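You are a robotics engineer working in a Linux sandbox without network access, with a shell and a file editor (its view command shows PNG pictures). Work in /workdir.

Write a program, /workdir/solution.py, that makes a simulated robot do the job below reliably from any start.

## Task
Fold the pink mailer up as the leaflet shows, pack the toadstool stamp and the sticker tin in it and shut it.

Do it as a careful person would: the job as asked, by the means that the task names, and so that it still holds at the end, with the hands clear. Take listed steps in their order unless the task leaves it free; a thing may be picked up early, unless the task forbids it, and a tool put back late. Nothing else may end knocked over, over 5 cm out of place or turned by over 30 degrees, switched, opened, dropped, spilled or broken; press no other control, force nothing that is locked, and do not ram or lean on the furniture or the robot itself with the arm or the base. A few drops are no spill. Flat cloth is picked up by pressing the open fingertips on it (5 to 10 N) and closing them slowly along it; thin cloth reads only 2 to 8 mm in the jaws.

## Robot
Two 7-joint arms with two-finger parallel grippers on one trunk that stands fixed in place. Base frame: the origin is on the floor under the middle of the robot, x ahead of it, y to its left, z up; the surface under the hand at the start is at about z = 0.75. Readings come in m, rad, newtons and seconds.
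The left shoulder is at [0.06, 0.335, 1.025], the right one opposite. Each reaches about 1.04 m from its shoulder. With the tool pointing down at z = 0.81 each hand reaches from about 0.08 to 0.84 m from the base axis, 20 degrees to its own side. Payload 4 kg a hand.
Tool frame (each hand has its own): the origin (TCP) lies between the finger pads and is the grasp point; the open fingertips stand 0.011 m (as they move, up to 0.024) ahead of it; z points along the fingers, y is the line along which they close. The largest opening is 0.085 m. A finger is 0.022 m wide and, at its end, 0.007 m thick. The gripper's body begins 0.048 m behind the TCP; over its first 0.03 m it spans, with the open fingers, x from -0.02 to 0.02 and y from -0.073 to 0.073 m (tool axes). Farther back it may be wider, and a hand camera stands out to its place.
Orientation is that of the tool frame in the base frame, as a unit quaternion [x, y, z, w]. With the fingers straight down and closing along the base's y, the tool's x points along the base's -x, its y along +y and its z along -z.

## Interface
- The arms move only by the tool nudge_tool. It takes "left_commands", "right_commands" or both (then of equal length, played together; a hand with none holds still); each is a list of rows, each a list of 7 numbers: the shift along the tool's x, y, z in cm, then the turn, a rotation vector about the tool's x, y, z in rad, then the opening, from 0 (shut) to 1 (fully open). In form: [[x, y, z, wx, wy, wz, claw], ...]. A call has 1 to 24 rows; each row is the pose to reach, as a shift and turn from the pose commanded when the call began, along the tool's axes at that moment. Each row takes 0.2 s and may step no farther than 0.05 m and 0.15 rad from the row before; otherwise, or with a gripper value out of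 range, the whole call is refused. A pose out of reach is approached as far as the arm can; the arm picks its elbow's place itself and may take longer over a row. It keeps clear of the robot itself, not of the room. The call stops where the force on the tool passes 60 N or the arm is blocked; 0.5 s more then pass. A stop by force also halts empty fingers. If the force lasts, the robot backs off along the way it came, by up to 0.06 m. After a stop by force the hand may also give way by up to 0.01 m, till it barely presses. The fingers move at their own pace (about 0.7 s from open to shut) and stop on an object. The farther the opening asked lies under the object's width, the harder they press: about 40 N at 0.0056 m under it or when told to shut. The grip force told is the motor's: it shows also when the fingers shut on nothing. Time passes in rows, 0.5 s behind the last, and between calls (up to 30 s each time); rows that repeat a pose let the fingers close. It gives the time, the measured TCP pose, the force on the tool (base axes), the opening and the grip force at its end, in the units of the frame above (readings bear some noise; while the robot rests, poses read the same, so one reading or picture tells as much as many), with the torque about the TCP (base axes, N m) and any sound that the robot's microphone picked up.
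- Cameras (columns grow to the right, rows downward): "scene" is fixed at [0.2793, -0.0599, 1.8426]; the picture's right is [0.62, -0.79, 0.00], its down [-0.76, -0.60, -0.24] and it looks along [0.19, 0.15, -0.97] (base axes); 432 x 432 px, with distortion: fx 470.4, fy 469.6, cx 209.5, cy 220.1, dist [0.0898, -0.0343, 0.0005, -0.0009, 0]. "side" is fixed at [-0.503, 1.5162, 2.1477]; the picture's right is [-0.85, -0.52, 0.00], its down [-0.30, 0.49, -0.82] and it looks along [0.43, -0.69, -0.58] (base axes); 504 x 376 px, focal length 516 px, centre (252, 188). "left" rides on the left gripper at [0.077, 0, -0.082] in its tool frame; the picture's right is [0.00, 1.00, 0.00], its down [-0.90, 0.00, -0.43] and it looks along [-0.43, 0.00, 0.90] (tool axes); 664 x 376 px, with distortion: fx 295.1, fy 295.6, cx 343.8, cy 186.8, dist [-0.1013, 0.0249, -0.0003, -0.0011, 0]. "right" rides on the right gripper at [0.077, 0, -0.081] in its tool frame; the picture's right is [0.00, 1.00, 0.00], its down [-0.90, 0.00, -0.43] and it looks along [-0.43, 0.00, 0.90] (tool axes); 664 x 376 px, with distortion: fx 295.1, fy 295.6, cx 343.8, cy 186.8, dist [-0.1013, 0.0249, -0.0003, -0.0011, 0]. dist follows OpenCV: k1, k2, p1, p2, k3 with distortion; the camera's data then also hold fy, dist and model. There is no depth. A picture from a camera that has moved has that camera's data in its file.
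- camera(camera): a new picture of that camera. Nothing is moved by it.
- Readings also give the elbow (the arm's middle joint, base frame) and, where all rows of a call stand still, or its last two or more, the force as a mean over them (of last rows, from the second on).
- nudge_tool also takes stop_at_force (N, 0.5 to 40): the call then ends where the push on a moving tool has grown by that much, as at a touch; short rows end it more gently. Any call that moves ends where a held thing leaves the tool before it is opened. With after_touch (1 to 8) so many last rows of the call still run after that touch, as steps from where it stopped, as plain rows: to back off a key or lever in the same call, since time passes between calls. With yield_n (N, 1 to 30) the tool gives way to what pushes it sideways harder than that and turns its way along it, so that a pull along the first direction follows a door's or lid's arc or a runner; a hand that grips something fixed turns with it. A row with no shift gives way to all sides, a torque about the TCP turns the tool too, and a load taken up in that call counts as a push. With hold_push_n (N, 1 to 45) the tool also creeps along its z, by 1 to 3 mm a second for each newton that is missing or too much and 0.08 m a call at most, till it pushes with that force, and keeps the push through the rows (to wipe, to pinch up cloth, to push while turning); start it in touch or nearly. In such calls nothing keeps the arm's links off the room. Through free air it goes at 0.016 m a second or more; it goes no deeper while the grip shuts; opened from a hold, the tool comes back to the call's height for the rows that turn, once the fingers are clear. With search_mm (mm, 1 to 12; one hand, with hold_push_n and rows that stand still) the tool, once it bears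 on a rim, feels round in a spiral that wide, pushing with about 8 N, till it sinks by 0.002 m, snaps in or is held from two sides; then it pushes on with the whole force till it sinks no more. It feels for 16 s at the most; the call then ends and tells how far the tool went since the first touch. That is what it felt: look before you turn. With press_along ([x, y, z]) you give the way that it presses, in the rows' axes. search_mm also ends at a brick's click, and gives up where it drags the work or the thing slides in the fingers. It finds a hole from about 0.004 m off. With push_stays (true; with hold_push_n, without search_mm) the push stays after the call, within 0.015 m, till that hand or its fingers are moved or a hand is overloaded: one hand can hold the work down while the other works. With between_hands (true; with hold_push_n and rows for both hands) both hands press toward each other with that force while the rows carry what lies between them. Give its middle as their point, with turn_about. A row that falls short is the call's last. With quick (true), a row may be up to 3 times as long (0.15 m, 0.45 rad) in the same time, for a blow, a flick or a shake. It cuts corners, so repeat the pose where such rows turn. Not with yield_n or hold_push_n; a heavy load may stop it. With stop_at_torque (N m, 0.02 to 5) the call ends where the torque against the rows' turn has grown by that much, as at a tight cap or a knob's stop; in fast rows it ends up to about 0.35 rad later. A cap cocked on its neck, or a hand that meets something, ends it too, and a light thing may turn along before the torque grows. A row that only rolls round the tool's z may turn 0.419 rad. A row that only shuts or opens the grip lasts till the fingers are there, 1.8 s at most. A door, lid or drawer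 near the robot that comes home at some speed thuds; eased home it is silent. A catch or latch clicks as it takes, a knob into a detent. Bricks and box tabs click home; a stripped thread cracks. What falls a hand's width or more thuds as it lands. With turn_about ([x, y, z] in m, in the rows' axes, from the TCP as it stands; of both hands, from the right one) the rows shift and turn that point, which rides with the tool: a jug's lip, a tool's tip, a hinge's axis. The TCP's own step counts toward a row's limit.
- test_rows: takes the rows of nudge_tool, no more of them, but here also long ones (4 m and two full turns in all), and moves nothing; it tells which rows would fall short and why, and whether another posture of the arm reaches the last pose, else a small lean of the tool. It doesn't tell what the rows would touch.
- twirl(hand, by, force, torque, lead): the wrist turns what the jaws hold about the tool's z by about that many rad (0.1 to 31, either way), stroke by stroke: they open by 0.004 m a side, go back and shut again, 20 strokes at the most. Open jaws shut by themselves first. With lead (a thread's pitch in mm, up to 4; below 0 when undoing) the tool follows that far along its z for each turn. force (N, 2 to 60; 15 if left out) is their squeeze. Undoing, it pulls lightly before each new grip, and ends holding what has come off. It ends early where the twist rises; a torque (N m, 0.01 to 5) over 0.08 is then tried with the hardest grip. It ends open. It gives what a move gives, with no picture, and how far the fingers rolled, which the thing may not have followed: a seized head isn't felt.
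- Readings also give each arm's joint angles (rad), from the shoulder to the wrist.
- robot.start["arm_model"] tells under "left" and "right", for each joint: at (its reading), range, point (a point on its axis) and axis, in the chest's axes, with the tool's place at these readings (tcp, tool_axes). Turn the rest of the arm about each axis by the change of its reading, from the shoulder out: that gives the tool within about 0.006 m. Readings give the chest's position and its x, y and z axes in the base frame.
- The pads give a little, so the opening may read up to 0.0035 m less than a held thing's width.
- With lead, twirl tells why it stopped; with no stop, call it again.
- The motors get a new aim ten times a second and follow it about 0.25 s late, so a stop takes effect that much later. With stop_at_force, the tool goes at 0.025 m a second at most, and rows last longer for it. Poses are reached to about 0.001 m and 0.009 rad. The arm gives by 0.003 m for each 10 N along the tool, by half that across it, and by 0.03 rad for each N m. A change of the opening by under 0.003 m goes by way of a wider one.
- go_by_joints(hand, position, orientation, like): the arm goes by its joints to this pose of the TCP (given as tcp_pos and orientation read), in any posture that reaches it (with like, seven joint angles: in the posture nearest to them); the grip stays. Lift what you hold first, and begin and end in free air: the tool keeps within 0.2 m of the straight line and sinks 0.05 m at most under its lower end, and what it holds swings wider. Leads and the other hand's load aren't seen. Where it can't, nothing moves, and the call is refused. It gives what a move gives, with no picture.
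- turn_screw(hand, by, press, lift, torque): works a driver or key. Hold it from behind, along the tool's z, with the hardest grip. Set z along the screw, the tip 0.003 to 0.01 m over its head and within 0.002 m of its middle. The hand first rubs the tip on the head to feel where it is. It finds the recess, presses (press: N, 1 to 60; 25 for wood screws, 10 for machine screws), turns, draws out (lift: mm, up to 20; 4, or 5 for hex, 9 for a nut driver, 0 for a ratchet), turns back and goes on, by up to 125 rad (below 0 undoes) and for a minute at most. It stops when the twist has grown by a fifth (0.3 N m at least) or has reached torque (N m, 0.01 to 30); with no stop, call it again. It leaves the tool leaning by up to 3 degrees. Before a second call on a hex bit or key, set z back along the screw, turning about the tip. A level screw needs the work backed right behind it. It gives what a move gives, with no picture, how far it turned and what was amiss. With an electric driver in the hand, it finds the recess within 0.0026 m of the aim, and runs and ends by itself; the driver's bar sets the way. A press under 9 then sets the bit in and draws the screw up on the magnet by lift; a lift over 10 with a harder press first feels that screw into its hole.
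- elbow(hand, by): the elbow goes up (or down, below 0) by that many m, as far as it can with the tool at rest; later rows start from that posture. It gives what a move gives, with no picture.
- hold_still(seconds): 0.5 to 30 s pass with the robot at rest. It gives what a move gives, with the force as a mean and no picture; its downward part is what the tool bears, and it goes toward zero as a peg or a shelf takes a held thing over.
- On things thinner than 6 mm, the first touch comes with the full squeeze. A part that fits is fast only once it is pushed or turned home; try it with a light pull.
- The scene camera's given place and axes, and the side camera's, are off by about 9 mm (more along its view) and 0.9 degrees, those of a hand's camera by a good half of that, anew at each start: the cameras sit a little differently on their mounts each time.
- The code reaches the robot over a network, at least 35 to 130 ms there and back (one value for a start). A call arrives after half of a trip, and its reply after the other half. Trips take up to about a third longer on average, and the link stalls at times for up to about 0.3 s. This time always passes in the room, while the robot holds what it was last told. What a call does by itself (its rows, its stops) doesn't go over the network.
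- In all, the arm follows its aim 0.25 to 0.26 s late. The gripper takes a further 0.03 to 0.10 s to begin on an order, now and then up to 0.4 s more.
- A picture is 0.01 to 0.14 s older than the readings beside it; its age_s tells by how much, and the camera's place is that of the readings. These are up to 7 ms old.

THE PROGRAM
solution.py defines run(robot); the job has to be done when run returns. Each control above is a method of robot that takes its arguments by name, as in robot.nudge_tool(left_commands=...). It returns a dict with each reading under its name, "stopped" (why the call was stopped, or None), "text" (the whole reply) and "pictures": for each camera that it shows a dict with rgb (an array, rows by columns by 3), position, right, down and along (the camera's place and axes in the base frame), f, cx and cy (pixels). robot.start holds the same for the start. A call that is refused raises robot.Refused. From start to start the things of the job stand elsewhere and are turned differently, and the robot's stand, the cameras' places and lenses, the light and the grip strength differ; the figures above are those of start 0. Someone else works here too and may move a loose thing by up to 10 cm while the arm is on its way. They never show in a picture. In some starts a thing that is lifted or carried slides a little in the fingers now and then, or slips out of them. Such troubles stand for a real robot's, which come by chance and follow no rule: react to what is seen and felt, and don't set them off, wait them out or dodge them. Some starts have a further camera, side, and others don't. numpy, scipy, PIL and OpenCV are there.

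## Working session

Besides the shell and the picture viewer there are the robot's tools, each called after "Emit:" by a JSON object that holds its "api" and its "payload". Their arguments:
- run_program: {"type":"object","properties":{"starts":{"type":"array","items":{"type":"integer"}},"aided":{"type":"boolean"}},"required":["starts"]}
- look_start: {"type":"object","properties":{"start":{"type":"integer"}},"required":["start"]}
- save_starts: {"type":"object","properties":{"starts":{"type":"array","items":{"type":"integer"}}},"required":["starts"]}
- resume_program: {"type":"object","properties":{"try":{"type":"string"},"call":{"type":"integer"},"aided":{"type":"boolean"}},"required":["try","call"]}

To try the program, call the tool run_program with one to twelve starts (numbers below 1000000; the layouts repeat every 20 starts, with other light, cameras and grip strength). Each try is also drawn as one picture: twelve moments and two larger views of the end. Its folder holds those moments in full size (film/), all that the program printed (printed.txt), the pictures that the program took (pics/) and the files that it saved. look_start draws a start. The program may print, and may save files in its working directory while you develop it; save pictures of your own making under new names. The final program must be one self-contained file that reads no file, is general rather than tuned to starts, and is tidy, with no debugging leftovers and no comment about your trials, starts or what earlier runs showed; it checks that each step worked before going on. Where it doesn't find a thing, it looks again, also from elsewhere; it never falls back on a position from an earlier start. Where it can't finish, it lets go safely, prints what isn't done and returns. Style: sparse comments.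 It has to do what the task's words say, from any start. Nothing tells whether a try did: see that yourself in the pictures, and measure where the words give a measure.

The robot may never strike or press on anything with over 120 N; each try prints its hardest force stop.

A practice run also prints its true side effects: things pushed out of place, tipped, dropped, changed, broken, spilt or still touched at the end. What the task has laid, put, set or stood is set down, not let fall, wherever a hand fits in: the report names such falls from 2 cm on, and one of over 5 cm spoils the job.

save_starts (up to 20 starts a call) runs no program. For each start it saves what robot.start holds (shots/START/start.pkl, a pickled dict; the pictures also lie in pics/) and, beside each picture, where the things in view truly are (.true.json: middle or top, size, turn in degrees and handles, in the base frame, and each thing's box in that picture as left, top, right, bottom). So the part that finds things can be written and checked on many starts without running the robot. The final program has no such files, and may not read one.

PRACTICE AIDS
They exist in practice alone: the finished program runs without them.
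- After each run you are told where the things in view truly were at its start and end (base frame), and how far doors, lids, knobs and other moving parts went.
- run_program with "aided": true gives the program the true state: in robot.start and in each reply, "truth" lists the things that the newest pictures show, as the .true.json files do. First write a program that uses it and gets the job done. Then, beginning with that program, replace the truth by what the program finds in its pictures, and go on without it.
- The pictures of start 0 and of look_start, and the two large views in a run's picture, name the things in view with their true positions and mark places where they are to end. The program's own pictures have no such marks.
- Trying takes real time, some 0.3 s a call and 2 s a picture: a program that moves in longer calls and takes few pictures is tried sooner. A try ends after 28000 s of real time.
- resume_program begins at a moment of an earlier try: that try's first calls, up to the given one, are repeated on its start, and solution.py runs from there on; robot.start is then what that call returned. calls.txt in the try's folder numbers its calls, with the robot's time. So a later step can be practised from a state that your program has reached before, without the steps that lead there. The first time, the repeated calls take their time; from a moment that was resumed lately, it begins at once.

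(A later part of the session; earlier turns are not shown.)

```bash
cd /workdir && cat job.py; cat /tmp/e.py
```

```text
WORK_PLACE = Frame(0.52, 0.07)
CLEARED = {RIGHT: (0.32, 0.37), LEFT: (0.385, 0.42)}
SURVEY = Pose((150, 0, 270), (8, 0, 90)), Pose((200, 0, 250), (14, -4, 15))


class Job:
    def __init__(self, robot):
        self.robot = robot
        self.eyes = Eyes(robot)
        self.arms = Arms(robot, Frame(0.45, 0.02), self.watch)
        self.place = WORK_PLACE
        self.loose = [STAMP, TIN]

    def angle(self, *name):
        return self.eyes.angles.get(name if len(name) > 1 else name[0], 0.0)

    def watch(self):
        if self.eyes.mailer_moved():
            raise Failed('the mailer has been moved')

    def look_round(self, found):
        """Looks again from elsewhere until something is found, and tells if it is."""
        arms = self.arms
        if found():
            return True
        arms.frame = Frame(0.48, 0.04)
        for pose in SURVEY:
            arms.move_both({s: [pose] for s in NAME}, step=42, turn=8)
            self.eyes.look()
            if success := found():
                break
        stand_by(arms, 0.48, 0.04)
        arms.frame = self.eyes.frame
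        return success

    def look(self, expected={}, near=None):
        near = near or self.eyes.frame
        stand_by(self.arms, *near.origin[:2])
        self.eyes.look()
        if not self.look_round(lambda: self.eyes.follow(near, expected)):
            raise Failed('the mailer cannot be made out')
        self.arms.frame = self.eyes.frame
        show(self)

    def find(self, thing):
        if not self.look_round(lambda: self.eyes.spot(thing, self.eyes.views)):
            raise Failed(f'the {thing.name} is not to be seen')
        return self.eyes.frame.to_local(thing.place.origin)

    def survey(self):
        """Finds the flat blank and trues the cameras on it."""
        arms, eyes = self.arms, self.eyes
        for _ in range(3):
            stand_by(arms, 0.45, 0.02)
            eyes.look()
            if not self.look_round(eyes.find_blank):
                continue
            views = eyes.views
            x, y, _ = eyes.frame.to_world((0, 50, 0))
            arms.frame = Frame(np.clip(x, 0.46, 0.52), np.clip(y, 0, 0.08))
            for pose in SURVEY:
                arms.move_both({s: [pose] for s in NAME}, step=42, turn=8)
                views = views + eyes.take(*NAME.values())
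            if eyes.calibrate(views):
                for thing in self.loose:
                    eyes.spot(thing, views)
                return self.look()
        raise Failed('the flat blank is not to be seen')

    def attempt(self, what, step, expected, near=None):
        print('>', what)
        try:
            step()
        except Failed as trouble:
            print(f'trouble when trying to {what}: {trouble}')
            withdraw(self.arms)
        self.look(expected, near)

    def achieve(self, what, done, step, expected={}, tries=3, near=None, prepare=True):
        """Repeats a step until a look shows that it has worked."""
        for tried in range(tries + 1):
            if done():
                return
            if tried == tries:
                raise Failed(f'could not {what}')
            if prepare:
                self.prepare()
            self.attempt(what, step, expected, near)

    def in_place(self):
        frame = self.eyes.frame
        return np.linalg.norm(frame.origin - self.place.origin) < 0.025 and abs(frame.turn - self.place.turn) < 12

    def free_place(self, thing):
        """Where to put a thing that lies in the way of the folding; None if it does not."""
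        x, y, _ = thing.place.origin
        s = RIGHT if y < self.eyes.frame.origin[1] else LEFT
        edge = np.clip(0.3 - s * self.eyes.frame.to_world((0, 50, 0))[1], *CLEARED[s])
        if -s * y < edge:
            return Frame(np.clip(x, 0.43, 0.55), -s * (edge + 0.035))

    def prepare(self):
        """Clears the table round the mailer and slides it to where the hands work on it."""
        for thing in self.loose:
            def clear():
                if not self.eyes.spot(thing, self.eyes.views) and not thing.place:
                    self.find(thing)
                return not self.free_place(thing)
            self.achieve(f'move the {thing.name} out of the way', clear, lambda: self.put_away(thing), tries=5, prepare=False)
        wall = self.angle('wall', BACK)
        if wall < 8:
            slide = lambda: slide_flat(self.arms, self.place)
        elif wall > 65 and self.angle('tuck') < 15:
            slide = lambda: slide_standing(self.arms, RIGHT if self.eyes.frame.turn < 0 else LEFT, self.place, wall)
        else:
            return
        self.achieve('slide the mailer within reach', self.in_place, slide, near=self.place, prepare=False)

    def take(self, thing):
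        """Looks at the thing from right above, or from other sides if it glares, and picks it up."""
        arms = self.arms
        s = RIGHT if thing.place.origin[1] < self.eyes.frame.origin[1] else LEFT
        for swivel, higher in ((0, 0), (70, 20), (35, 110)):
            arms.move(s, above(arms, s, thing, swivel).moved(w=higher), step=42, turn=8)
            if self.eyes.spot(thing, self.eyes.take(NAME[s])):
                pick(arms, s, thing)
                return s
        thing.place = None
        raise Failed(f'the {thing.name} is not where it was')

    def put_away(self, thing):
        s = self.take(thing)
        place = self.free_place(thing) or thing.place
        park(self.arms, s, thing, place)
        thing.place = place

    def fold_walls(self):
        arms = self.arms
        s = RIGHT if self.eyes.frame.turn < 0 else LEFT
        for e, label, hand, self.place in ((BACK, 'back', s, Frame(0.41, 0.05 * s, -54 * s)), (FRONT, 'front', RIGHT, WORK_PLACE)):
            self.achieve(f'lift the {label} wall', lambda: self.angle('wall', e) > 25,
                         lambda: start_wall(arms, hand, e), {('wall', e): 43}, tries=4)
            self.achieve(f'stand the {label} wall up', lambda: self.angle('wall', e) > 75,
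                         lambda: overfold_wall(arms, hand, e, self.angle('wall', e)), {('wall', e): 84, **{('ear', s, e): -15 for s in NAME}})

    def fold_ears(self):
        for s in NAME:
            def open_ears():
                return [e for e in (BACK, FRONT) if self.angle('ear', s, e) < 70]
            self.achieve(f'fold the {NAME[s]} ears in', lambda: not open_ears(),
                         lambda: fold_ears(self.arms, s, open_ears()), {('ear', s, e): 89 for e in (BACK, FRONT)})

    def fold_sides(self):
        arms = self.arms
        for s in NAME:
            self.achieve(f'lift the {NAME[s]} outer wall', lambda: self.angle('outer', s) > 22,
                         lambda: start_side(arms, s), {('outer', s): 42}, tries=4)
        clicked = set()

        def roll(s):
            if clicked:
                hold_wall(arms, -s, 0, -4)
            else:
                hold_ear(arms, -s, self.angle('wall', BACK))
                right_front_wall(arms, s)
            if roll_side(arms, s, self.angle('outer', s)):
                clicked.add(s)
            unpinch(arms, -s, 36 if -s in clicked else 24)

        for s in NAME:
            self.achieve(f'click the {NAME[s]} inner wall home', lambda: s in clicked and self.angle('outer', s) > 80,
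                         lambda: roll(s), {('outer', s): 90, ('top', s): 82, ('inner', s): 98, ('wall', BACK): 89, ('wall', FRONT): 86})

    def pack(self):
        """The stamp goes in first and is pushed to the left, which leaves room for the fingers round the tin."""
        def inside(thing):
            u, v, _ = self.find(thing)
            return abs(u) < 70 and abs(v) < 40

        self.loose = []
        self.achieve('pack the stamp', lambda: inside(STAMP),
                     lambda: put_inside(self.arms, self.take(STAMP), STAMP, -14), tries=5)
        self.achieve('make room for the tin', lambda: self.find(STAMP)[0] < -38,
                     lambda: push_aside(self.arms, LEFT, STAMP, 41))
        self.achieve('pack the tin', lambda: inside(TIN),
                     lambda: put_inside(self.arms, self.take(TIN), TIN, 18), tries=5)

    def shut(self):
        arms = self.arms
        wings = {('wing', s): 91 for s in NAME}
        for _ in range(4):
            if self.angle('lid') < AJAR:
                self.achieve('raise the lid', lambda: self.angle('lid') < 12,
                             lambda: raise_lid(arms, RIGHT, self.angle('lid'), self.angle('tuck')), {'lid': 0, 'tuck': 30, **wings})
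                for s in NAME:
                    self.achieve(f'fold the {NAME[s]} wing', lambda: self.angle('wing', s) > 80,
                                 lambda: fold_wing(arms, s), {('wing', s): 91})
                self.achieve('crease the tuck flap', lambda: self.angle('tuck') > 36,
                             lambda: crease_tuck(arms, RIGHT, self.angle('tuck')), {'tuck': 44})
            lean = self.angle('lid') + 1.5 * (self.angle('wall', BACK) - 89.5)
            self.attempt('shut the lid', lambda: shut_lid(arms, RIGHT, lean), {'lid': 91, 'tuck': 89, **wings})
            if self.angle('lid') > 75 and self.angle('lid') + self.angle('tuck') > 150:
                return
        raise Failed('the lid does not stay shut')


def run(robot):
    job = Job(robot)
    stages = [(job.survey, 'find the mailer'), (job.fold_walls, 'fold the front and back walls'),
              (job.fold_ears, 'fold the ears'), (job.fold_sides, 'fold the side walls'),
              (job.pack, 'pack the stamp and the tin'), (job.shut, 'shut the lid')]
    for i, (stage, _) in enumerate(stages):
        try:
            stage()
        except (Failed, robot.Refused) as trouble:
            print(f'Stopped: {trouble}. Not done: ' + ', '.join(words for _, words in stages[i:]) + '.')
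            with suppress(Failed, robot.Refused):
                withdraw(job.arms)
            return
    print('The mailer is folded, packed and shut.')
import pickle,sys
exec(open('core.py').read()); exec(open('model.py').read()); exec(open('things.py').read()); exec(open('eyes.py').read()); exec(open('steps.py').read()); exec(open('job.py').read())
def note(a): pass
def rep(*a): pass
def show(j): pass
class Done(Exception): pass
class R:
    class Refused(Exception): pass
    def __init__(s,run):
        d=pickle.load(open(f'runs/{run}/log.pkl','rb')); s.start=d['start']; s.log=d['log']; s.i=0
    def __getattr__(s,n):
        def f(**k):
            if s.i>=len(s.log) or s.log[s.i][0]!=n: raise Done
            s.i+=1; r=s.log[s.i-1][2]
            if isinstance(r,str): raise s.Refused(r)
            return r
        return f
out=[]
def mm(self):
    v=self.take('scene'); sh,c=self.agreement(v)
    rec.append((r.i,round(sh,3),int(c)))
    if sh<0.985:
        im=r.log[r.i-1][2]['pictures']['scene']['rgb'].copy(); m=v[0].silhouette(posed(self.state))>0
        ys,xs=np.nonzero(m); y,x=int(ys.mean()),int(xs.mean())
        b=im.copy(); b[m&v[0].wood]=(0,0,255); b[m&v[0].pink]=(255,0,255)
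        out.append(cv2.resize(np.hstack([im[y-60:y+60,x-60:x+60],b[y-60:y+60,x-60:x+60]]),None,fx=2.5,fy=2.5,interpolation=0))
    return sh<0.97 and c>300
Eyes.mailer_moved=mm
print0=print; print=lambda *a,**k:None
for name in sys.argv[1:]:
    rec=[]; r=R(name); STAMP.place=TIN.place=None
    try: run(r)
    except Done: pass
    print0(name,r.i,[x for x in rec if x[1]<0.995],len(rec))
if out: cv2.imwrite('v/a.png',np.vstack(out[:4])[...,::-1])
```

```bash
cd /workdir && cat core.py model.py things.py dbg.py dev.py
```

```text
import re
from contextlib import suppress

import numpy as np
import cv2
from scipy.spatial.transform import Rotation

RIGHT, LEFT = 1, -1
NAME = {RIGHT: 'right', LEFT: 'left'}
FULL_OPENING = 85.4
TABLE = 0.75


class Failed(Exception):
    pass


def vec(*a):
    return np.array(a, float)


def rot(axis, degrees):
    axis = np.asarray(axis, float)
    return Rotation.from_rotvec(axis / np.linalg.norm(axis) * np.radians(degrees)).as_matrix()


def cs(degrees):
    return np.cos(np.radians(degrees)), np.sin(np.radians(degrees))


U, V, W = np.eye(3)


def tip_length(opening):
    """How far the fingertips stand ahead of the TCP (mm)."""
    return np.sqrt(57.5 ** 2 - (37 - (FULL_OPENING - opening) / 2) ** 2) - 33


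def attitude(out=0.0, back=0.0, azimuth=90.0):
    """Axes of a right hand leaning to +u and +v, its camera turned from +v toward -u."""
    lean = Rotation.from_rotvec(np.radians([-back, out, 0])).as_matrix()
    return lean @ rot(W, azimuth) @ np.array([V, U, -W]).T


def attitude_angles(R):
    axis = np.cross(W, -R[:, 2])
    size = np.linalg.norm(axis)
    lean = axis * np.arctan2(size, -R[2, 2]) / max(size, 1e-12)
    x = Rotation.from_rotvec(-lean).apply(R[:, 0].copy())
    azimuth = (np.degrees(np.arctan2(-x[0], x[1])) + 120) % 360 - 120
    return vec(np.degrees(lean[1]), -np.degrees(lean[0]), azimuth)


class Pose:
    """Middle of the fingertips, tool axes and opening of a hand (mm; a left hand is mirrored)."""

    def __init__(self, at, R, opening=0.0, point=(0, 0, 0)):
        self.R = R if np.ndim(R) == 2 else attitude(*R)
        self.tip = np.asarray(at, float) - self.R @ np.asarray(point, float)
        self.opening = opening

    def moved(self, u=0.0, v=0.0, w=0.0, along=0.0, opening=None):
        return Pose(self.tip + vec(u, v, w) + along * self.R[:, 2], self.R,
                    self.opening if opening is None else opening)

    def lowest(self):
        return self.tip[2] - 11 * abs(self.R[2, 0]) - (self.opening / 2 + 7) * abs(self.R[2, 1])

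    def at_height(self, w):
        return self.moved(w=w - self.lowest())


class Frame:
    """A place on the table: u to the right, v ahead (the mailer's lid side), w up, in mm."""

    def __init__(self, x, y, turn=0.0):
        self.origin = vec(x, y, TABLE)
        self.turn = turn
        self.R = rot(W, turn - 90)

    def to_world(self, p):
        return self.origin + np.asarray(p, float) @ self.R.T / 1000

    def to_local(self, p):
        return (np.asarray(p, float) - self.origin) @ self.R * 1000


class Linkage:
    """Predicts where an arm will put its elbow."""

    def __init__(self, model, chest):
        self.zero = vec(*model['at'])
        self.points = np.array(model['point']) + chest
        self.axes = np.array(model['axis']) / np.linalg.norm(model['axis'], axis=1)[:, None]
        self.tool = vec(*model['tcp']) + chest, np.array(model['tool_axes']).T

    def forward(self, joints):
        R, t, points, axes = np.eye(3), np.zeros(3), [], []
        for p, a, r in zip(self.points, self.axes,
                           Rotation.from_rotvec(self.axes * (joints - self.zero)[:, None]).as_matrix()):
            points.append(R @ p + t)
            axes.append(R @ a)
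            R, t = R @ r, t + R @ (p - r @ p)
        return R @ self.tool[0] + t, R @ self.tool[1], np.array(points), np.array(axes)

    def elbows(self, joints, rows):
        for p, R, _ in rows:
            for _ in range(3):
                t, now, points, axes = self.forward(joints)
                J = np.vstack([np.cross(axes, t - points).T, axes.T])
                error = np.r_[p - t, Rotation.from_matrix(R @ now.T).as_rotvec()]
                joints = joints + J.T @ np.linalg.solve(J @ J.T + 1e-5 * np.eye(6), error)
            yield points[3]


class Arms:
    ELBOW_ROOM = {RIGHT: 0.43, LEFT: 0.58}
    POSTURE = [-0.3, 0.65, -0.6, 1.2, 0.05, 1.5, 2.55]

    def __init__(self, robot, frame, watch):
        self.robot = robot
        self.frame = frame
        self.watch = watch
        self.reading = robot.start
        self.sounds = ''
        self.pushing = set()
        chest = vec(*robot.start['chest position'])
        self.linkage = {s: Linkage(robot.start['arm_model'][NAME[s]], chest) for s in NAME}
        self.aim = {s: self.tcp(s) for s in NAME}
        self.opening = {s: min(self.width(s), FULL_OPENING) for s in NAME}

    def tcp(self, s):
        return (vec(*self.reading[NAME[s] + '_tcp_pos']),
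                Rotation.from_quat(self.reading[NAME[s] + '_orientation']).as_matrix())

    def joints(self, s):
        return vec(*self.reading[NAME[s] + '_joint angles'])

    def width(self, s):
        return self.reading[NAME[s] + '_grip_width'] * 1000

    def force(self, s):
        f = self.reading.get(NAME[s] + '_mean force', self.reading[NAME[s] + '_force'])
        return vec(*f) @ self.frame.R * vec(s, 1, 1)

    def to_pose(self, s, p, R, opening):
        tip = self.frame.to_local(p + R[:, 2] * tip_length(opening) / 1000) * vec(s, 1, 1)
        return Pose(tip, np.diag([s, 1, 1]) @ self.frame.R.T @ R @ np.diag([1, s, 1]), opening)

    def from_pose(self, s, pose):
        R = self.frame.R @ np.diag([s, 1, 1]) @ pose.R @ np.diag([1, s, 1])
        tip = self.frame.to_world(pose.tip * vec(s, 1, 1))
        return tip - R[:, 2] * tip_length(pose.opening) / 1000, R, pose.opening

    def aimed(self, s):
        return self.to_pose(s, *self.aim[s], self.opening[s])

    def measured(self, s):
        return self.to_pose(s, *self.tcp(s), min(self.width(s), FULL_OPENING))

    def track(self, s, poses, step, turn):
        """Rows of at most `step` mm and `turn` degrees through the poses."""
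        def angles(pose):
            return attitude_angles(rot(W, s * self.frame.turn) @ pose.R)

        rows, a = [], self.aimed(s)
        for b in poses:
            ea, eb = angles(a), angles(b)
            n = max(1, int(np.ceil(max(np.linalg.norm(b.tip - a.tip) / step,
                                       np.linalg.norm(eb - ea) / turn) - 1e-6)))
            for t in np.arange(1, n + 1) / n:
                R = rot(W, -s * self.frame.turn) @ attitude(*(ea + t * (eb - ea)))
                between = Pose(a.tip + t * (b.tip - a.tip), R, a.opening + t * (b.opening - a.opening))
                rows.append(self.from_pose(s, between))
            a = b
        return rows

    def commands(self, s, rows):
        p0, R0 = self.aim[s]
        return [[*map(float, (p - p0) @ R0 * 100), *map(float, Rotation.from_matrix(R0.T @ R).as_rotvec()),
                 float(np.clip(opening / FULL_OPENING, 0, 1))] for p, R, opening in rows]

    def rows_with_room(self, s, rows):
        """How many rows can run before the elbow swings out toward the furniture."""
        elbows = self.linkage[s].elbows(self.joints(s), rows)
        limit = max(self.ELBOW_ROOM[s], -s * self.reading[NAME[s] + '_elbow'][1] + 0.005)
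        return next((i for i, elbow in enumerate(elbows) if -s * elbow[1] > limit), len(rows))

    def straighten(self, s):
        """Brings the arm back to its usual posture and its aim where it has drifted from them."""
        if np.abs(self.joints(s) - self.POSTURE)[[0, 2, 4]].max() > 0.25 or s in self.pushing:
            self.pushing.discard(s)
            p, R = self.aim[s]
            self.reading = self.robot.go_by_joints(hand=NAME[s], position=p.tolist(), like=self.POSTURE,
                                                   orientation=Rotation.from_matrix(R).as_quat().tolist())
            note(self)

    def play(self, tracks, rest=0, carrying=False, **options):
        n = max(map(len, tracks.values())) + rest
        tracks = {s: t + t[-1:] * (n - len(t)) for s, t in tracks.items()}
        while n:
            m = min(n, 24)
            for s, t in tracks.items():
                for _ in range(3):
                    if self.rows_with_room(s, t[:m]) < min(m, 3) and self.joints(s)[5] > 0.35:
                        self.reading = self.robot.elbow(hand=NAME[s], by=0.02)
                m = max(1, self.rows_with_room(s, t[:m]))
            self.reading = self.robot.nudge_tool(**{NAME[s] + '_commands': self.commands(s, t[:m])
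                                                    for s, t in tracks.items()}, **options)
            self.sounds += str(self.reading.get('heard', ''))
            note(self)
            stopped = self.reading['stopped']
            if stopped:
                for s in {*tracks, *(set(NAME) - self.pushing)}:
                    tracks.setdefault(s, [(*self.aim[s], self.opening[s])] * n)
                    self.aim[s] = self.tcp(s)
                if carrying or 'left the tool' not in stopped:
                    raise Failed(stopped)
                m = max(0, int(re.search(r'row (\d+)', stopped).group(1)) - 2)
            elif any('out of reach' in key for key in self.reading):
                self.aim = {s: self.tcp(s) for s in NAME}
                raise Failed('a pose was out of reach')
            else:
                for s, t in tracks.items():
                    self.aim[s], self.opening[s] = t[m - 1][:2], t[m - 1][2]
            n -= m
            tracks = {s: t[m:] for s, t in tracks.items()}

    def keep_pushing(self, s, force):
        self.move(s, self.aimed(s), rest=2, hold_push_n=force, push_stays=True)
        self.pushing.add(s)

    def move(self, s, *poses, **options):
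        self.move_both({s: poses}, **options)

    def move_both(self, paths, step=30.0, turn=7.0, **options):
        self.play({s: self.track(s, poses, step, turn) for s, poses in paths.items()}, **options)

    def approach(self, poses, distance=100.0):
        """Comes down on the mailer, and looks on the way that it is still in its place."""
        for along, step in ((-distance, 30), (0, 11)):
            self.move_both({s: [pose.moved(along=along)] for s, pose in poses.items()}, step=step)
            self.watch()

    def carry(self, poses, goal):
        """Keeps the hands' poses while the frame slides to the goal."""
        start, tracks = self.frame, {s: [] for s in poses}
        n = int(np.linalg.norm(goal.origin - start.origin) * 70 + abs(goal.turn - start.turn) / 7) + 1
        for t in np.arange(1, n + 1) / n:
            self.frame = Frame(*(start.origin + t * (goal.origin - start.origin))[:2],
                               start.turn + t * (goal.turn - start.turn))
            for s, pose in poses.items():
                tracks[s].append(self.from_pose(s, pose))
        self.play(tracks, rest=2)


# The mailer's blank in mm: the base's middle is the origin, the lid lies toward +v.
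CARD = 3.0
HALF_WIDTH, HALF_DEPTH, WALL = 88.3, 53.5, 59.0
EAR_HINGE, WING_HINGE, LID_HINGE, TUCK_HINGE, TUCK_END = 85.3, 77.5, 112.5, 216.0, 268.8
TOP_HINGE, INNER_HINGE, INNER_END = 147.3, 153.8, 213.0
FRONT, BACK = -1, 1


def blank_panels():
    """name: (parent, outward direction, distance of the crease, outline)"""
    def both(half, flip):
        return half + [tuple(np.multiply(p, flip)) for p in half[::-1]]

    notch = [(10.5 * cs(a)[0], 10.5 * cs(a)[1] - LID_HINGE) for a in (0, 36, 72)]
    corner = [(50.3 + 22 * cs(a)[0], TUCK_END - 22 + 22 * cs(a)[1]) for a in (0, 30, 60, 90)]
    ear = [(EAR_HINGE, 57), (131, 57), (134.5, 61), (134.5, 95), (110, 108.8), (EAR_HINGE, 110.7)]
    wing = [(WING_HINGE, 115), (85, 116), (93, 119.5), (101, 125.5), (109, 133.5), (117, 143.5),
            (127, 159), (127, 191.5), (WING_HINGE, 209)]
    outer = [(HALF_WIDTH, HALF_DEPTH), (93, 55), (TOP_HINGE, 55)]
    inner = [(INNER_HINGE, 50.5), (211.3, 48), (211.3, 38), (213.8, 37), (213.8, 19.5), (211.3, 18.5)]
    panels = {
        'base': (None, W, 0, both([(HALF_WIDTH, -HALF_DEPTH), (HALF_WIDTH, HALF_DEPTH)], (-1, 1))),
        ('wall', FRONT): ('base', -V, HALF_DEPTH, both([(85.4, -HALF_DEPTH), (85.4, -LID_HINGE)] + notch, (-1, 1))),
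        ('wall', BACK): ('base', V, HALF_DEPTH, both([(85.4, HALF_DEPTH), (85.4, LID_HINGE)], (-1, 1))),
        'lid': (('wall', BACK), V, LID_HINGE, both([(WING_HINGE, LID_HINGE), (WING_HINGE, TUCK_HINGE)], (-1, 1))),
        'tuck': ('lid', V, TUCK_HINGE, both([(72.3, TUCK_HINGE)] + corner, (-1, 1))),
    }
    for s in (RIGHT, LEFT):
        for e in (FRONT, BACK):
            panels['ear', s, e] = ('wall', e), s * U, EAR_HINGE, np.multiply(ear, (s, e))
        panels['wing', s] = 'lid', s * U, WING_HINGE, np.multiply(wing, (s, 1))
        panels['outer', s] = 'base', s * U, HALF_WIDTH, np.multiply(both(outer, (1, -1)), (s, 1))
        panels['top', s] = (('outer', s), s * U, TOP_HINGE,
                            np.multiply(both([(TOP_HINGE, 55), (INNER_HINGE, 50.5)], (1, -1)), (s, 1)))
        panels['inner', s] = ('top', s), s * U, INNER_HINGE, np.multiply(both(inner, (1, -1)), (s, 1))
    return {name: (*p[:3], np.c_[p[3], np.full(len(p[3]), CARD / 2)]) for name, p in panels.items()}


PANELS = blank_panels()


def placements(angles):
    """Rotation and shift of each panel for the given crease angles."""
    placed = {'base': (np.eye(3), np.zeros(3))}
    for name, (parent, outward, distance, _) in PANELS.items():
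        if parent:
            R, t = placed[parent]
            if angles.get(name):
                turn = rot(np.cross(outward, W), angles[name])
                crease = outward * distance + W * CARD / 2
                R, t = R @ turn, t + R @ (crease - turn @ crease)
            placed[name] = R, t
    return placed


class Thing:
    def __init__(self, name, length, width, height):
        self.name, self.length, self.width, self.height = name, length, width, height
        self.round = length == width
        self.place = None


STAMP = Thing('toadstool stamp', 52, 40, 18)
TIN = Thing('sticker tin', 52, 52, 17)

np.set_printoptions(precision=2, suppress=True, linewidth=160)
KNOWN = ('stopped', 'text', 'time', 'tcp_pos', 'orientation', '_force', 'torque', 'grip_width', 'joint angles', 'elbow', 'chest', 'truth', 'pictures', 'joints allow', 'mean force', 'still pressing')
def note(a):
    for k, v in a.reading.items():
        if not any(x in k for x in KNOWN) and v != 'row 1': print('  !!', k[:30], str(v)[:150])
    if a.reading['stopped']: print('  STOP', a.reading['stopped'][:120])
def truth(r):
    return {t['name'].replace('pink mailer ', ''): t for t in r.get('truth', [])}
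def angles(r):
    T = truth(r); m = T.get('pink mailer')
    return (f"{m['centre'][0]*1000:.0f},{m['centre'][1]*1000:.0f} {m['yaw']+90:.0f} t{m['tilt']} " if m else '') + ' '.join(f"{''.join(w[0] for w in k.split())}={t['now']:.0f}" for k, t in sorted(T.items()) if 'now' in t and abs(t['now']) > 0.9)
def true_frame(r):
    T = truth(r); m = T['pink mailer']; yaw = m['yaw'] + 90
    d = [vec(*T['right ' + k]['centre']) - T['left ' + k]['centre'] for k in ('inner wall', 'outer wall', 'wall top', 'back ear', 'front ear', 'lid wing')
         if 'right ' + k in T and 'left ' + k in T and abs(T['right ' + k]['now'] - T['left ' + k]['now']) < 3]
    if d:
        d = np.sum(d, 0); y = np.degrees(np.arctan2(d[1], d[0])) + 90
        if abs((y - yaw + 180) % 360 - 180) < 1: yaw = yaw + (y - yaw + 180) % 360 - 180
    return Frame(*m["centre"][:2], (yaw + 180) % 360 - 180)
def where(a):
    r = a.robot.camera(camera='scene'); f = true_frame(r)
    print('where', f.origin[:2].round(3).tolist(), round(f.turn, 1), angles(r)); return f
def rep(a, s, tag, joints=False):
    if tag == 'hold': return
    joints = False
    p = a.measured(s)
    print(tag, NAME[s][0], p.tip.round(1), 'F', a.force(s).round(1), angles(a.reading), *( [np.round(a.reading[NAME[s] + '_joint angles'], 1), a.reading[NAME[s] + '_elbow']] if joints else []))
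TRUE_NAMES = {'lid': 'lid', 'tuck flap': 'tuck', 'front wall': ('wall', FRONT), 'back wall': ('wall', BACK)}
for _s, _n in NAME.items():
    TRUE_NAMES.update({_n + ' back ear': ('ear', _s, BACK), _n + ' front ear': ('ear', _s, FRONT), _n + ' lid wing': ('wing', _s),
                       _n + ' outer wall': ('outer', _s), _n + ' wall top': ('top', _s), _n + ' inner wall': ('inner', _s)})
def show(job):
    f = job.eyes.frame
    print(f'SEEN {f.origin[0]*1000:.0f},{f.origin[1]*1000:.0f} {f.turn:.0f}', *[f"{k if isinstance(k, str) else k[0] + ''.join('+' if x > 0 else '-' for x in k[1:])}={v:.0f}" for k, v in job.eyes.angles.items() if abs(v) > 3], f'{job.eyes.agreement(job.eyes.views)[0]:.3f}')


# ---- development harness ----
import pickle, os, traceback
class Rec:
    def __init__(s, robot):
        s.r = robot; s.Refused = robot.Refused; s.log = []; s.old = []; s.start = robot.start
        if REPLAY:
            def off(c):
                r = pickle.load(open(f'/workdir/runs/{c[0]}/log.pkl', 'rb'))['log'][c[1] - 1][2]
                try:
                    if 'time' in r: return abs(r['time'] - robot.start['time']) + 1000 * abs(np.subtract(r['left_tcp_pos'], robot.start['left_tcp_pos'])).sum()
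                    return min(abs(np.float32(p['rgb']) - robot.start['pictures'][k]['rgb']).mean() for k, p in r['pictures'].items())
                except Exception: return 1e9
            c = min(REPLAY, key=off) if len(REPLAY) > 1 else REPLAY[0]
            _print('replay', c, off(c))
            d = pickle.load(open(f'/workdir/runs/{c[0]}/log.pkl', 'rb'))
            s.start = d['start']; s.old = d['log'][:c[1]]
    def __getattr__(s, name):
        def call(**kw):
            i = len(s.log)
            if i < len(s.old):
                n, k, r = s.old[i]
                if n != name: raise RuntimeError(f'replay mismatch at {i + 1}: {n} vs {name}')
                if i == len(s.old) - 1: MUTE[0] = False
            else:
                try: r = getattr(s.r, name)(**kw)
                except s.Refused as e: r = 'refused: ' + str(e)
            s.log.append((name, kw, r))
            if isinstance(r, str): raise s.Refused(r)
            return r
        return call
MUTE = [bool(REPLAY)]
_print = print
def print(*a, **k):
    if not MUTE[0]: _print(f'[{len(_REC.log)}]', *a, **k)
_run = run
def run(robot):
    global _REC
    _REC = Rec(robot)
    try: _run(_REC)
    except Exception: _print(traceback.format_exc()[-1200:])
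    finally: pickle.dump({'start': _REC.start, 'log': _REC.log}, open('log.pkl', 'wb'))
```

```bash
cd /workdir && cat steps.py
```

```text
LOOKING = Pose((235, 10, 245), (17, 12, 162))


def stand_by(arms, x, y):
    """Both hands go up beside the place, from where their cameras see it."""
    arms.frame = Frame(np.clip(x, 0.42, 0.54), np.clip(y, -0.02, 0.08))
    arms.move_both({s: [arms.aimed(s).moved(w=max(0, 170 - arms.aimed(s).tip[2]) / 2), LOOKING] for s in NAME},
                   step=42, turn=8)
    for s in NAME:
        arms.straighten(s)


def withdraw(arms):
    """Sets down what the fingers hold, loosens them and draws them straight back."""
    paths = {}
    for s in NAME:
        if arms.width(s) > max(arms.opening[s] + 5, 34) and arms.opening[s] > 25:
            with suppress(Failed):
                arms.move(s, arms.aimed(s).at_height(3), stop_at_force=6)
        pose = arms.measured(s)
        if pose.tip[2] < 225:
            pose = pose.moved(along=-2, opening=min(pose.opening + 14, FULL_OPENING))
            paths[s] = [pose] * 4 + [pose.moved(along=-np.clip(150 - pose.tip[2], 60, 110))]
    if paths:
        arms.move_both(paths, step=15)


def slide_flat(arms, goal):
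    """Squeezes the flat blank between two fingertips on opposite edges and slides it."""
    def fingers(edges, off, w=-0.5):
        return {s: Pose(at + outward * (11 + off) + w * W, (0, 0, azimuth))
                for s, (at, outward, azimuth) in edges.items()}

    def stretch(edges):
        return max(np.linalg.norm(arms.from_pose(s, pose)[0] - arms.linkage[s].points[1])
                   for s, pose in fingers(edges, 12).items())

    lid_side = RIGHT if goal.turn < 0 else LEFT
    across = {s: (vec(134.5, 79, 0), U, 90) for s in NAME}
    lengthwise = {lid_side: (vec(15, TUCK_END, 0), V, 180), -lid_side: (vec(25, -LID_HINGE, 0), -V, 0)}
    edges = lengthwise if abs(arms.frame.turn) > 50 else min(across, lengthwise, key=stretch)
    arms.approach(fingers(edges, 12, 12), 50)
    squeeze = fingers(edges, -3.5)
    arms.move_both({s: [fingers(edges, 12)[s], squeeze[s]] for s in NAME}, step=4, rest=2); rep(arms, 1, 'squeeze'); rep(arms, -1, 'squeeze')
    arms.carry(squeeze, goal); rep(arms, 1, 'slid')
    arms.move_both({s: [fingers(edges, 4)[s], fingers(edges, 10)[s], fingers(edges, 10, 50)[s]] for s in NAME})


def slide_standing(arms, s, goal, angle):
    """Slides the mailer by its upright lid."""
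    at = BACK_FLAP.point(angle, BACK_FLAP.length - 25)
    grip = Pose(at + vec(25, 0, -3), rot(U, angle - 90) @ attitude(8, 0, 90), FULL_OPENING)
    arms.approach({s: grip}, 70)
    grip = grip.moved(opening=0)
    arms.move(s, grip, rest=4); rep(arms, s, f'grip {arms.width(s):.1f}')
    arms.carry({s: grip}, goal); rep(arms, s, 'slid')
    arms.move(s, grip.moved(opening=60), rest=3)
    arms.move(s, grip.moved(along=-60, opening=60))


def press(arms, s, pose, force):
    """Presses straight down from a pose that just touches."""
    arms.approach({s: pose.moved(along=-15)}, 95)
    pose = pose.moved(*pose.R[:2, 2] * -force / 4, -1.5 - force / 3)
    arms.move(s, pose, step=5, rest=3)
    for _ in range(3):
        error = arms.force(s) - force * W
        if np.linalg.norm(error[:2]) < 0.1 * force + 0.5 and abs(error[2]) < 0.2 * force:
            break
        pose = pose.moved(*np.clip(error * vec(0.5, 0.5, 0.33), -5, 5))
        arms.move(s, pose, rest=3)
    rep(arms, s, 'held')


def hold(arms, s, u, v, lean, force):
    press(arms, s, Pose((u, v, 0), lean).at_height(CARD), force)


def let_go(arms, s, distance=100.0):
    pose = arms.measured(s)
    pose = Pose(pose.tip + 5 * W, arms.aimed(s).R, arms.opening[s])
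    arms.move(s, pose, pose.moved(along=-distance))


def unpinch(arms, s, opening):
    pose = arms.aimed(s).moved(opening=opening)
    arms.move(s, pose, rest=3)
    arms.move(s, pose.moved(along=-110))


class Flap:
    """Hand poses at a flap that turns up about a crease of the base."""
    GAP = 51.0

    def __init__(self, outward, crease, length, azimuth, lean, push):
        self.n, self.e = outward, np.cross(W, outward)
        self.crease, self.length, self.lean, self.push = crease, length, lean, push
        self.upright = attitude(0, 0, azimuth)

    def point(self, angle, radius, outside=0.0):
        c, s = cs(angle)
        return self.n * (self.crease + radius * c + outside * s) + W * (CARD / 2 + radius * s - outside * c)

    def pose(self, at, lean, margin=0.0, gap=GAP, yaw=0.0, roll=0.0, finger=0):
        """The fingers' side touches `at`, `margin` above their tips."""
        R = rot(self.e, lean) @ rot(W, yaw) @ rot(self.n, roll) @ self.upright
        aside = finger * (gap / 2 + 7) * self.e
        return Pose(at + aside, R, gap, self.upright.T @ (aside - 11 * self.n + margin * W))

    def at_edge(self, radius, yaw, roll):
        return self.pose(self.point(0, radius), 0, yaw=yaw, roll=roll, finger=np.sign(yaw)).at_height(-0.8)

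    def sweep(self, way, gap=GAP):
        """Poses along (angle, radius, lean) marks; the fingers push the edge first, later the face."""
        way = np.array(way, float)
        poses = []
        for angle in np.linspace(way[0, 0], way[-1, 0], int(abs(way[-1, 0] - way[0, 0]) / 6) + 2):
            radius, lean = (np.interp(angle, way[:, 0], way[:, i]) for i in (1, 2))
            if angle + lean < 90:
                poses.append(self.pose(self.point(angle, self.length, CARD / 2), lean, self.length - radius, gap))
            else:
                poses.append(self.pose(self.point(angle, radius, CARD / 2), lean, 0, gap))
        return poses


BACK_FLAP = Flap(V, HALF_DEPTH, TUCK_END - HALF_DEPTH, 180, 35, 4.0)
FRONT_FLAP = Flap(-V, HALF_DEPTH, WALL, 180, 32, 8.0)
SIDE_FLAP = Flap(U, HALF_WIDTH, INNER_END - HALF_WIDTH, 90, 35, 4.0)


def raise_flap(arms, s, flap, upright):
    """One fingertip raises the flat flap's edge by friction, then the other gets under it and stands it up."""
    length = flap.length
    start = flap.at_edge(length + 7, 4, 0)
    arms.move(s, start.moved(w=100), start.moved(w=15))
    arms.move(s, start, step=4, rest=2)
    radius = length - flap.push * 0.6
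    for _ in range(4):
        arms.move(s, flap.at_edge(radius, 4, 0), step=3, rest=3); rep(arms, s, f'in {length - radius:.1f}')
        missing = flap.push - arms.force(s) @ flap.n
        if abs(missing) < 0.2 * flap.push:
            break
        radius -= missing * 0.6
    give = (flap.push - missing) * 0.6
    arms.move(s, *[flap.at_edge(radius - roll / 15, 4, roll) for roll in np.linspace(1, 7.5, 7)],
              *[flap.at_edge(radius - 0.5, yaw, 7.5) for yaw in (2, 0, -2, -4)], rest=2); rep(arms, s, 'yaw')
    path = []
    for height in np.arange(9.5, 23, 1.5):
        level = min(1, (height - 8) / 6)
        lean = min(flap.lean, 2.6 * (height - 8))
        edge = flap.point(np.degrees(np.arcsin(height / length)), radius + give * lean / 70)
        path.append(flap.pose(edge, lean, 8, yaw=4 * (level - 1), roll=7.5 * (1 - level), finger=-1))
    arms.move(s, *path, rest=2); rep(arms, s, 'ramp')
    angles = np.linspace(np.degrees(np.arcsin(25 / length)), 45, int(length / 20) + 4)
    path = flap.sweep([(23, length - 18, flap.lean), (50, length - 20, flap.lean), (upright, length - 20, 25)])
    arms.move(s, *[flap.pose(flap.point(a, length - 2), flap.lean, 8 + a / 5) for a in angles], *path[5:], rest=2); rep(arms, s, 'up')
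    arms.move(s, *path[::-1], path[0].moved(*flap.n * 10), path[0].moved(*flap.n * 10 + 50 * W))


def start_wall(arms, s, e):
    if e == BACK:
        hold(arms, -s, 10, -20, (15, -20, 40), 25)
    else:
        hold(arms, -s, 18, -3, (33, 0, 90), 32)
    raise_flap(arms, s, BACK_FLAP if e == BACK else FRONT_FLAP, 95)
    let_go(arms, -s)


def overfold_wall(arms, s, e, rest):
    """Folds a wall far inward, so that it springs back to about upright."""
    flap = BACK_FLAP if e == BACK else FRONT_FLAP
    length = flap.length
    if e == BACK:
        hold(arms, -s, 134, -25, (40, 0, 60), 20)
        way = [(rest - 12, length - 22, 30), (100, length - 25, 25), (120, 150, 20), (132, 90, 15), (135, 47, 15)]
    else:
        hold(arms, -s, 112, 25, (40, 0, 95), 34)
        way = [(rest - 15, length - 18, 30), (80, length - 14, 25), (135, 47, 0)]
    path = [pose.moved(u=22 * e) for pose in flap.sweep(way, 0)]
    arms.move(s, path[0].moved(*flap.n * 8, along=-40), path[0].moved(*flap.n * 8))
    arms.move(s, *path, step=18, rest=2); rep(arms, s, '135')
    low = flap.pose(flap.point(146, 50, CARD / 2), 0, gap=0).moved(u=10 if e == BACK else -20)
    for depth in (12, 21, 27):
        arms.move(s, low.moved(w=-depth), step=3, rest=2); rep(arms, s, depth)
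        if arms.force(s)[2] > 30:
            break
    back = [pose for pose in path[::-1] if pose.tip @ flap.n < flap.point(60, length) @ flap.n + 11]
    arms.move(s, *back, back[-1].moved(w=80))
    let_go(arms, -s)


class Corner:
    """Poses of the shut fingers as they swing a flap about an upright crease."""

    def __init__(self, u, v, height, way):
        self.crease, self.height, self.way = vec(u, v, 0), height, np.array(way, float)

    def pose(self, angle, back_off=0.0):
        *lean, radius = (np.interp(angle, self.way[:, 0], column) for column in self.way.T[1:])
        R, (c, s), e = attitude(*lean), cs(angle), np.sign(self.crease[1])
        along, push = vec(c, -e * s, 0), vec(-s, -e * c, 0)
        reach = 11 * abs(R[:, 0] @ push) + 7 * abs(R[:, 1] @ push) + CARD / 2 + back_off
        return Pose(self.crease + radius * along - reach * push, R).at_height(self.height)


# Each mark: the flap's angle, the hand's lean outward and backward, its camera's azimuth, the radius.
EARS = {BACK: Corner(EAR_HINGE, HALF_DEPTH + 2.5, 6, [
            (0, 45, 5, 138, 40), (35, 40, -12, 132, 39), (70, 38, -13, 146, 39), (105, 28, -12, 160, 38),
            (145, 18, -17, 165, 36), (170, 14, -20, 165, 36)]),
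        FRONT: Corner(EAR_HINGE, -HALF_DEPTH - 2.5, 6, [
            (0, 5, -18, 175, 39), (45, 18, -16, 175, 39), (90, 24, 0, 165, 39), (135, 12, 9, 155, 38),
            (170, 4, 8, 170, 36)])}
WING = Corner(WING_HINGE, HALF_DEPTH + 5, 96, [
    (0, 35, 10, 140, 38), (45, 35, -4, 140, 38), (90, 30, -8, 160, 38), (135, 20, -16, 165, 38), (180, 14, -20, 165, 38)])


def swing(arms, s, corner, back_off=28.0):
    start = corner.pose(0, back_off)
    arms.move(s, start.moved(along=-80, w=40), start.moved(along=-25))
    arms.move(s, start, step=8)
    arms.move(s, *map(corner.pose, np.arange(0, corner.way[-1, 0] + 1, 10)), rest=2); rep(arms, s, 'swung')
    arms.move(s, *map(corner.pose, np.arange(160, 69, -15)), corner.pose(70).moved(along=-50, w=50)); rep(arms, s, 'off')


def fold_ears(arms, s, ends):
    hold(arms, -s, 150, -10, (20, 0, 90), 25)
    for e in ends:
        swing(arms, s, EARS[e])
    let_go(arms, -s)


def start_side(arms, s):
    hold(arms, -s, 15, 0, (22, -2, 90), 22)
    raise_flap(arms, s, SIDE_FLAP, 92)
    let_go(arms, -s, 150)


def hold_ear(arms, s, wall):
    """Pinches a back ear and presses it down, which holds the back wall upright."""
    grip = Pose((86, 26, 32), (0, -3, 180), 28)
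    arms.approach({s: grip})
    grip = grip.moved(opening=0)
    arms.move(s, grip, rest=4); rep(arms, s, f'ear {arms.width(s):.1f}')
    crease, turn = vec(0, HALF_DEPTH, CARD / 2), rot(U, np.clip(86 - wall, 0, 20))
    grip = Pose(crease + turn @ (grip.tip - crease), turn @ grip.R)
    arms.move(s, grip, turn=3, rest=2)
    for _ in range(2):
        grip = grip.moved(*np.clip((arms.force(s) - 12 * W) * vec(0.5, 0.5, 0.4), -5, 5))
        arms.move(s, grip, rest=3); rep(arms, s, 'pressed')


def hold_wall(arms, s, v=-20.0, lean=-10.0):
    """Pinches a finished side wall."""
    grip = Pose((85, v, 32), (0, lean, 180), 36)
    arms.approach({s: grip})
    arms.move(s, grip.moved(opening=0), rest=4)
    arms.move(s, grip.moved(w=-2.5, opening=0), rest=2); rep(arms, s, f'wall {arms.width(s):.1f}')


def right_front_wall(arms, s):
    poke = Pose((40, -60, 42), (0, 0, 150))
    arms.move(s, poke.moved(v=-30, w=70), poke.moved(v=-30))
    arms.move(s, poke, step=8, rest=2); rep(arms, s, 'poke')
    arms.move(s, poke.moved(v=-30), poke.moved(v=-30, w=100))


def roll_side(arms, s, rest):
    """One finger rolls the side over the ears, then the pinch sends its tabs home. Tells if they clicked."""
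    def finger(u, w, edge=-7.0):
        return Pose(vec(u, -3, w) + rot(V, 10) @ U * (33 - edge), (10, -3, 180), 66)

    def rolled(angle):
        (c, n), radius = cs(angle), np.interp(angle, (12, 36, 96, 132), (48, 38, 38, 48))
        return finger(85 - radius * n + 2 * c, 62 + radius * c + 2 * n, np.interp(angle, (70, 110), (-7, 0)))

    def pinch(u, opening, w=10):
        return Pose((u, -3, w), (0, -3, 180), opening)

    flap = SIDE_FLAP
    path = [finger(*(flap.point(a, flap.length, CARD / 2) - rot(V, 10) @ W * 16)[::2])
            for a in np.arange(min(rest, 80) - 14, 80, 7)]
    arms.move(s, path[0].moved(u=10, w=70), path[0].moved(u=10))
    arms.move(s, *path, *[finger(*flap.point(a, 108, CARD / 2)[::2]) for a in (84, 92)], rest=2); rep(arms, s, '92')
    arms.sounds = ''
    arms.move(s, *map(rolled, range(12, 97, 12)), rest=2); rep(arms, s, '96')
    arms.move(s, *map(rolled, range(108, 145, 12)), rest=2); rep(arms, s, '144')
    arms.move(s, pinch(80, 34, 22), step=3, rest=3); rep(arms, s, f'shut {arms.width(s):.1f}')
    arms.move(s, pinch(82, 26), step=3, rest=3); rep(arms, s, f'shut {arms.width(s):.1f}')
    for _ in range(4):
        for u, opening in ((84, 17), (85, 10), (85, 0)):
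            arms.move(s, pinch(u, opening), step=3, rest=3); rep(arms, s, f'shut {arms.width(s):.1f}')
        if arms.width(s) < 12 and 'click' not in arms.sounds:
            # A light pinch, stroked downward, draws the tabs into their slots.
            arms.move(s, *[pinch(85, 18)] * 3, pinch(85, 18, 20), rest=1)
            arms.move(s, pinch(85, 8, 20), rest=3); rep(arms, s, f'light {arms.width(s):.1f}')
            arms.move(s, pinch(85, 8, 9), step=3, rest=2); rep(arms, s, f'stroke {arms.width(s):.1f}')
        arms.move(s, pinch(83, 22), step=3, rest=3); rep(arms, s, 'open')
        if 'click' in arms.sounds:
            break
    arms.move(s, pinch(83, 22, 120)); rep(arms, s, 'up')
    return 'click' in arms.sounds


def above(arms, s, thing, swivel=0.0):
    """The open hand over a thing, ready to close across its width."""
    u, v, _ = arms.frame.to_local(thing.place.origin)
    azimuth = 120 if thing.round else (s * thing.place.turn + 25) % 180 - 25
    azimuth += swivel if azimuth < 65 else -swivel
    return Pose((s * u, v, 110), (0, 0, azimuth - s * arms.frame.turn), thing.width + 28)


def pick(arms, s, thing):
    grip = above(arms, s, thing).moved(w=-106)
    arms.move(s, grip.moved(w=106), grip.moved(w=24), step=15)
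    arms.move(s, grip, stop_at_force=8)
    grip = grip.moved(opening=thing.width - 10)
    arms.move(s, grip, rest=4); rep(arms, s, f'picked {arms.width(s):.1f}')
    if abs(arms.width(s) - thing.width) > 4:
        raise Failed(f'the {thing.name} is not in the fingers')
    arms.move(s, grip.moved(w=12), step=6, carrying=True)


def set_down(arms, s, thing, pose):
    arms.move(s, pose, step=3, rest=2, carrying=True); rep(arms, s, 'set')
    if abs(arms.width(s) - thing.width) > 4:
        raise Failed(f'the {thing.name} has slipped')
    arms.move(s, pose.moved(opening=thing.width + 7), rest=3)
    arms.move(s, pose.moved(w=30, opening=thing.width + 7))


def park(arms, s, thing, place):
    u, v, _ = arms.frame.to_local(place.origin)
    held = arms.aimed(s)
    pose = Pose((s * u, v, 3), held.R, held.opening)
    arms.move(s, pose.moved(w=13), step=20, carrying=True)
    set_down(arms, s, thing, pose)


def put_inside(arms, s, thing, u):
    """Carries the thing low to the mailer's side, then over the wall."""
    held = arms.aimed(s)
    down = Pose((s * u, 0, 3 + CARD), rot(U, 6) @ attitude(0, 0, 180), held.opening)
    beside = Pose((180, -2, 16), (0, 0, 180), held.opening)
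    arms.move(s, beside, beside.moved(w=66), down.moved(w=76), down.moved(w=12), step=20, carrying=True)
    set_down(arms, s, thing, down)
    arms.move(s, arms.aimed(s).moved(w=70))


def push_aside(arms, s, thing, goal):
    """Moves a thing in the mailer toward this hand's side of it."""
    u, v, _ = arms.frame.to_local(thing.place.origin)
    start, end = (Pose((at, np.clip(v, -12, 6), 8), (0, -6, 180)) for at in (s * u - 42, goal - thing.width / 2 - 7))
    arms.approach({s: start.moved(w=20)})
    arms.move(s, start, stop_at_force=8)
    arms.move(s, end, step=8, rest=1); rep(arms, s, 'pushed')
    arms.move(s, end.moved(u=-8), end.moved(u=-8, w=100))


def fold_wing(arms, s):
    hold_wall(arms, -s)
    swing(arms, s, WING, 24)
    unpinch(arms, -s, 36)


def crease_tuck(arms, s, rest):
    """Pinches the tuck flap and turns it about its crease."""
    def grip(angle, opening=0.0):
        crease, turn = BACK_FLAP.point(88 - angle / 20, TUCK_HINGE - HALF_DEPTH), rot(U, angle - 2)
        return Pose(crease + turn @ vec(12, 0, 22), turn @ attitude(36, 0, 90), opening)

    hold_wall(arms, -s)
    start = 6 * max(0, round(rest / 6))
    arms.move(s, grip(start, 50).moved(along=-80), grip(start, 50))
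    arms.move(s, grip(start), rest=4); rep(arms, s, f'tuck {arms.width(s):.1f}')
    arms.move(s, *map(grip, range(start + 6, 85, 6)), rest=2); rep(arms, s, 84)
    arms.move(s, *map(grip, range(78, 41, -6)), grip(42, 30), rest=3)
    arms.move(s, grip(42, 30).moved(along=-80))
    unpinch(arms, -s, 36)


LID, TUCK = TUCK_HINGE - LID_HINGE, TUCK_END - TUCK_HINGE
AJAR = 62


def on_lid(angle, radius):
    return vec(-15, HALF_DEPTH, WALL + CARD / 2) + rot(U, angle) @ vec(0, CARD / 2, radius)


def lid_hand(at, lean, gap):
    return Pose(at, rot(U, -lean) @ attitude(35, 0, 90), gap, (-11, 0, 0))


def on_tuck(lid, tuck, radius):
    return on_lid(lid, LID) + CARD / 2 * (rot(U, lid + tuck) - rot(U, lid)) @ V + radius * rot(U, lid + tuck) @ W


def astride(lid, tuck, lean, radius, slack):
    """One fingertip on the tuck's face, the other `slack` off the lid's; the hand leans back by `lean`."""
    out, across, at = rot(U, lid) @ V, rot(U, -lean) @ V, on_tuck(lid, tuck, radius)
    gap = (on_lid(lid, LID) - at) @ out / (across @ out) + slack
    return lid_hand(at + across * gap / 2, lean, gap)


def steady(arms, s):
    """Presses on a side wall's top, clear of the lid's way."""
    press(arms, s, Pose((93, -8, WALL + 3.5), (14, 0, -90)), 30)
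    arms.keep_pushing(s, 32); rep(arms, s, 'stays')


def shut_lid(arms, s, lid):
    """Pinches the tuck flap inward, lowers it behind the front wall and presses the lid home."""
    steady(arms, -s)
    pressing = [lid_hand(on_lid(angle, 72) - rot(U, -lean) @ V * 40, lean, 80)
                for angle, lean in ((73, -28), (80, -20), (88, -12), (91.5, -10))]
    if lid < AJAR:
        marks = np.array([(lid, 30, 15, 42, 24), (lid, 45, 15, 43, 20), (lid + 13, 70, 12, 43, 18),
                          (lid + 15, 102, 10, 41, 12), (lid / 2 + 18, 106, 4, 40, 0), (32, 108, -6, 38, 0),
                          (48, 110, -16, 34, 0), (60, 110, -25, 32, 0), (72, 108, -30, 27, 0)])
        path = [astride(*(a + t * (b - a))) for a, b in zip(marks, marks[1:]) for t in (1 / 3, 2 / 3, 1)]
        arms.move(s, astride(*marks[0]).moved(along=-70), astride(*marks[0]))
        arms.move(s, *path[:12], rest=1); rep(arms, s, 'in')
        arms.move(s, *path[12:], rest=1); rep(arms, s, 'in')
    else:
        arms.move(s, pressing[0].moved(w=100), pressing[0].moved(w=30))
    arms.move(s, pressing[0], step=5, rest=2); rep(arms, s, 'let')
    arms.move(s, *pressing[1:], step=5, rest=2); rep(arms, s, 'home')
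    loose = pressing[-1].moved(w=5)
    arms.move(s, loose, loose.moved(v=42), step=8, rest=2); rep(arms, s, 'square')
    arms.move(s, loose.moved(v=-12, w=10), loose.moved(v=-30, w=105)); rep(arms, s, 'off')
    let_go(arms, -s)


def raise_lid(arms, s, lid, tuck):
    """Pushes a half-shut lid back up by the tuck flap's edge."""
    def finger(angle):
        bend = np.interp(angle, (lid - 40, lid), (tuck * 0.6, tuck))
        lean = np.clip(angle + bend - 10, 10, 40)
        return Pose(on_tuck(angle, bend, TUCK) + 15 * U, (10, -lean, 180), 0, (-11, 0, -18))

    steady(arms, -s)
    start = finger(lid).moved(v=-22, w=-8)
    arms.move(s, start.moved(along=-80), start)
    arms.move(s, *map(finger, np.arange(lid, -19, -6)), rest=2); rep(arms, s, 'raised')
    arms.move(s, *map(finger, (-5, 10)), finger(10).moved(v=-40, w=50)); rep(arms, s, 'off')
    let_go(arms, -s)
```

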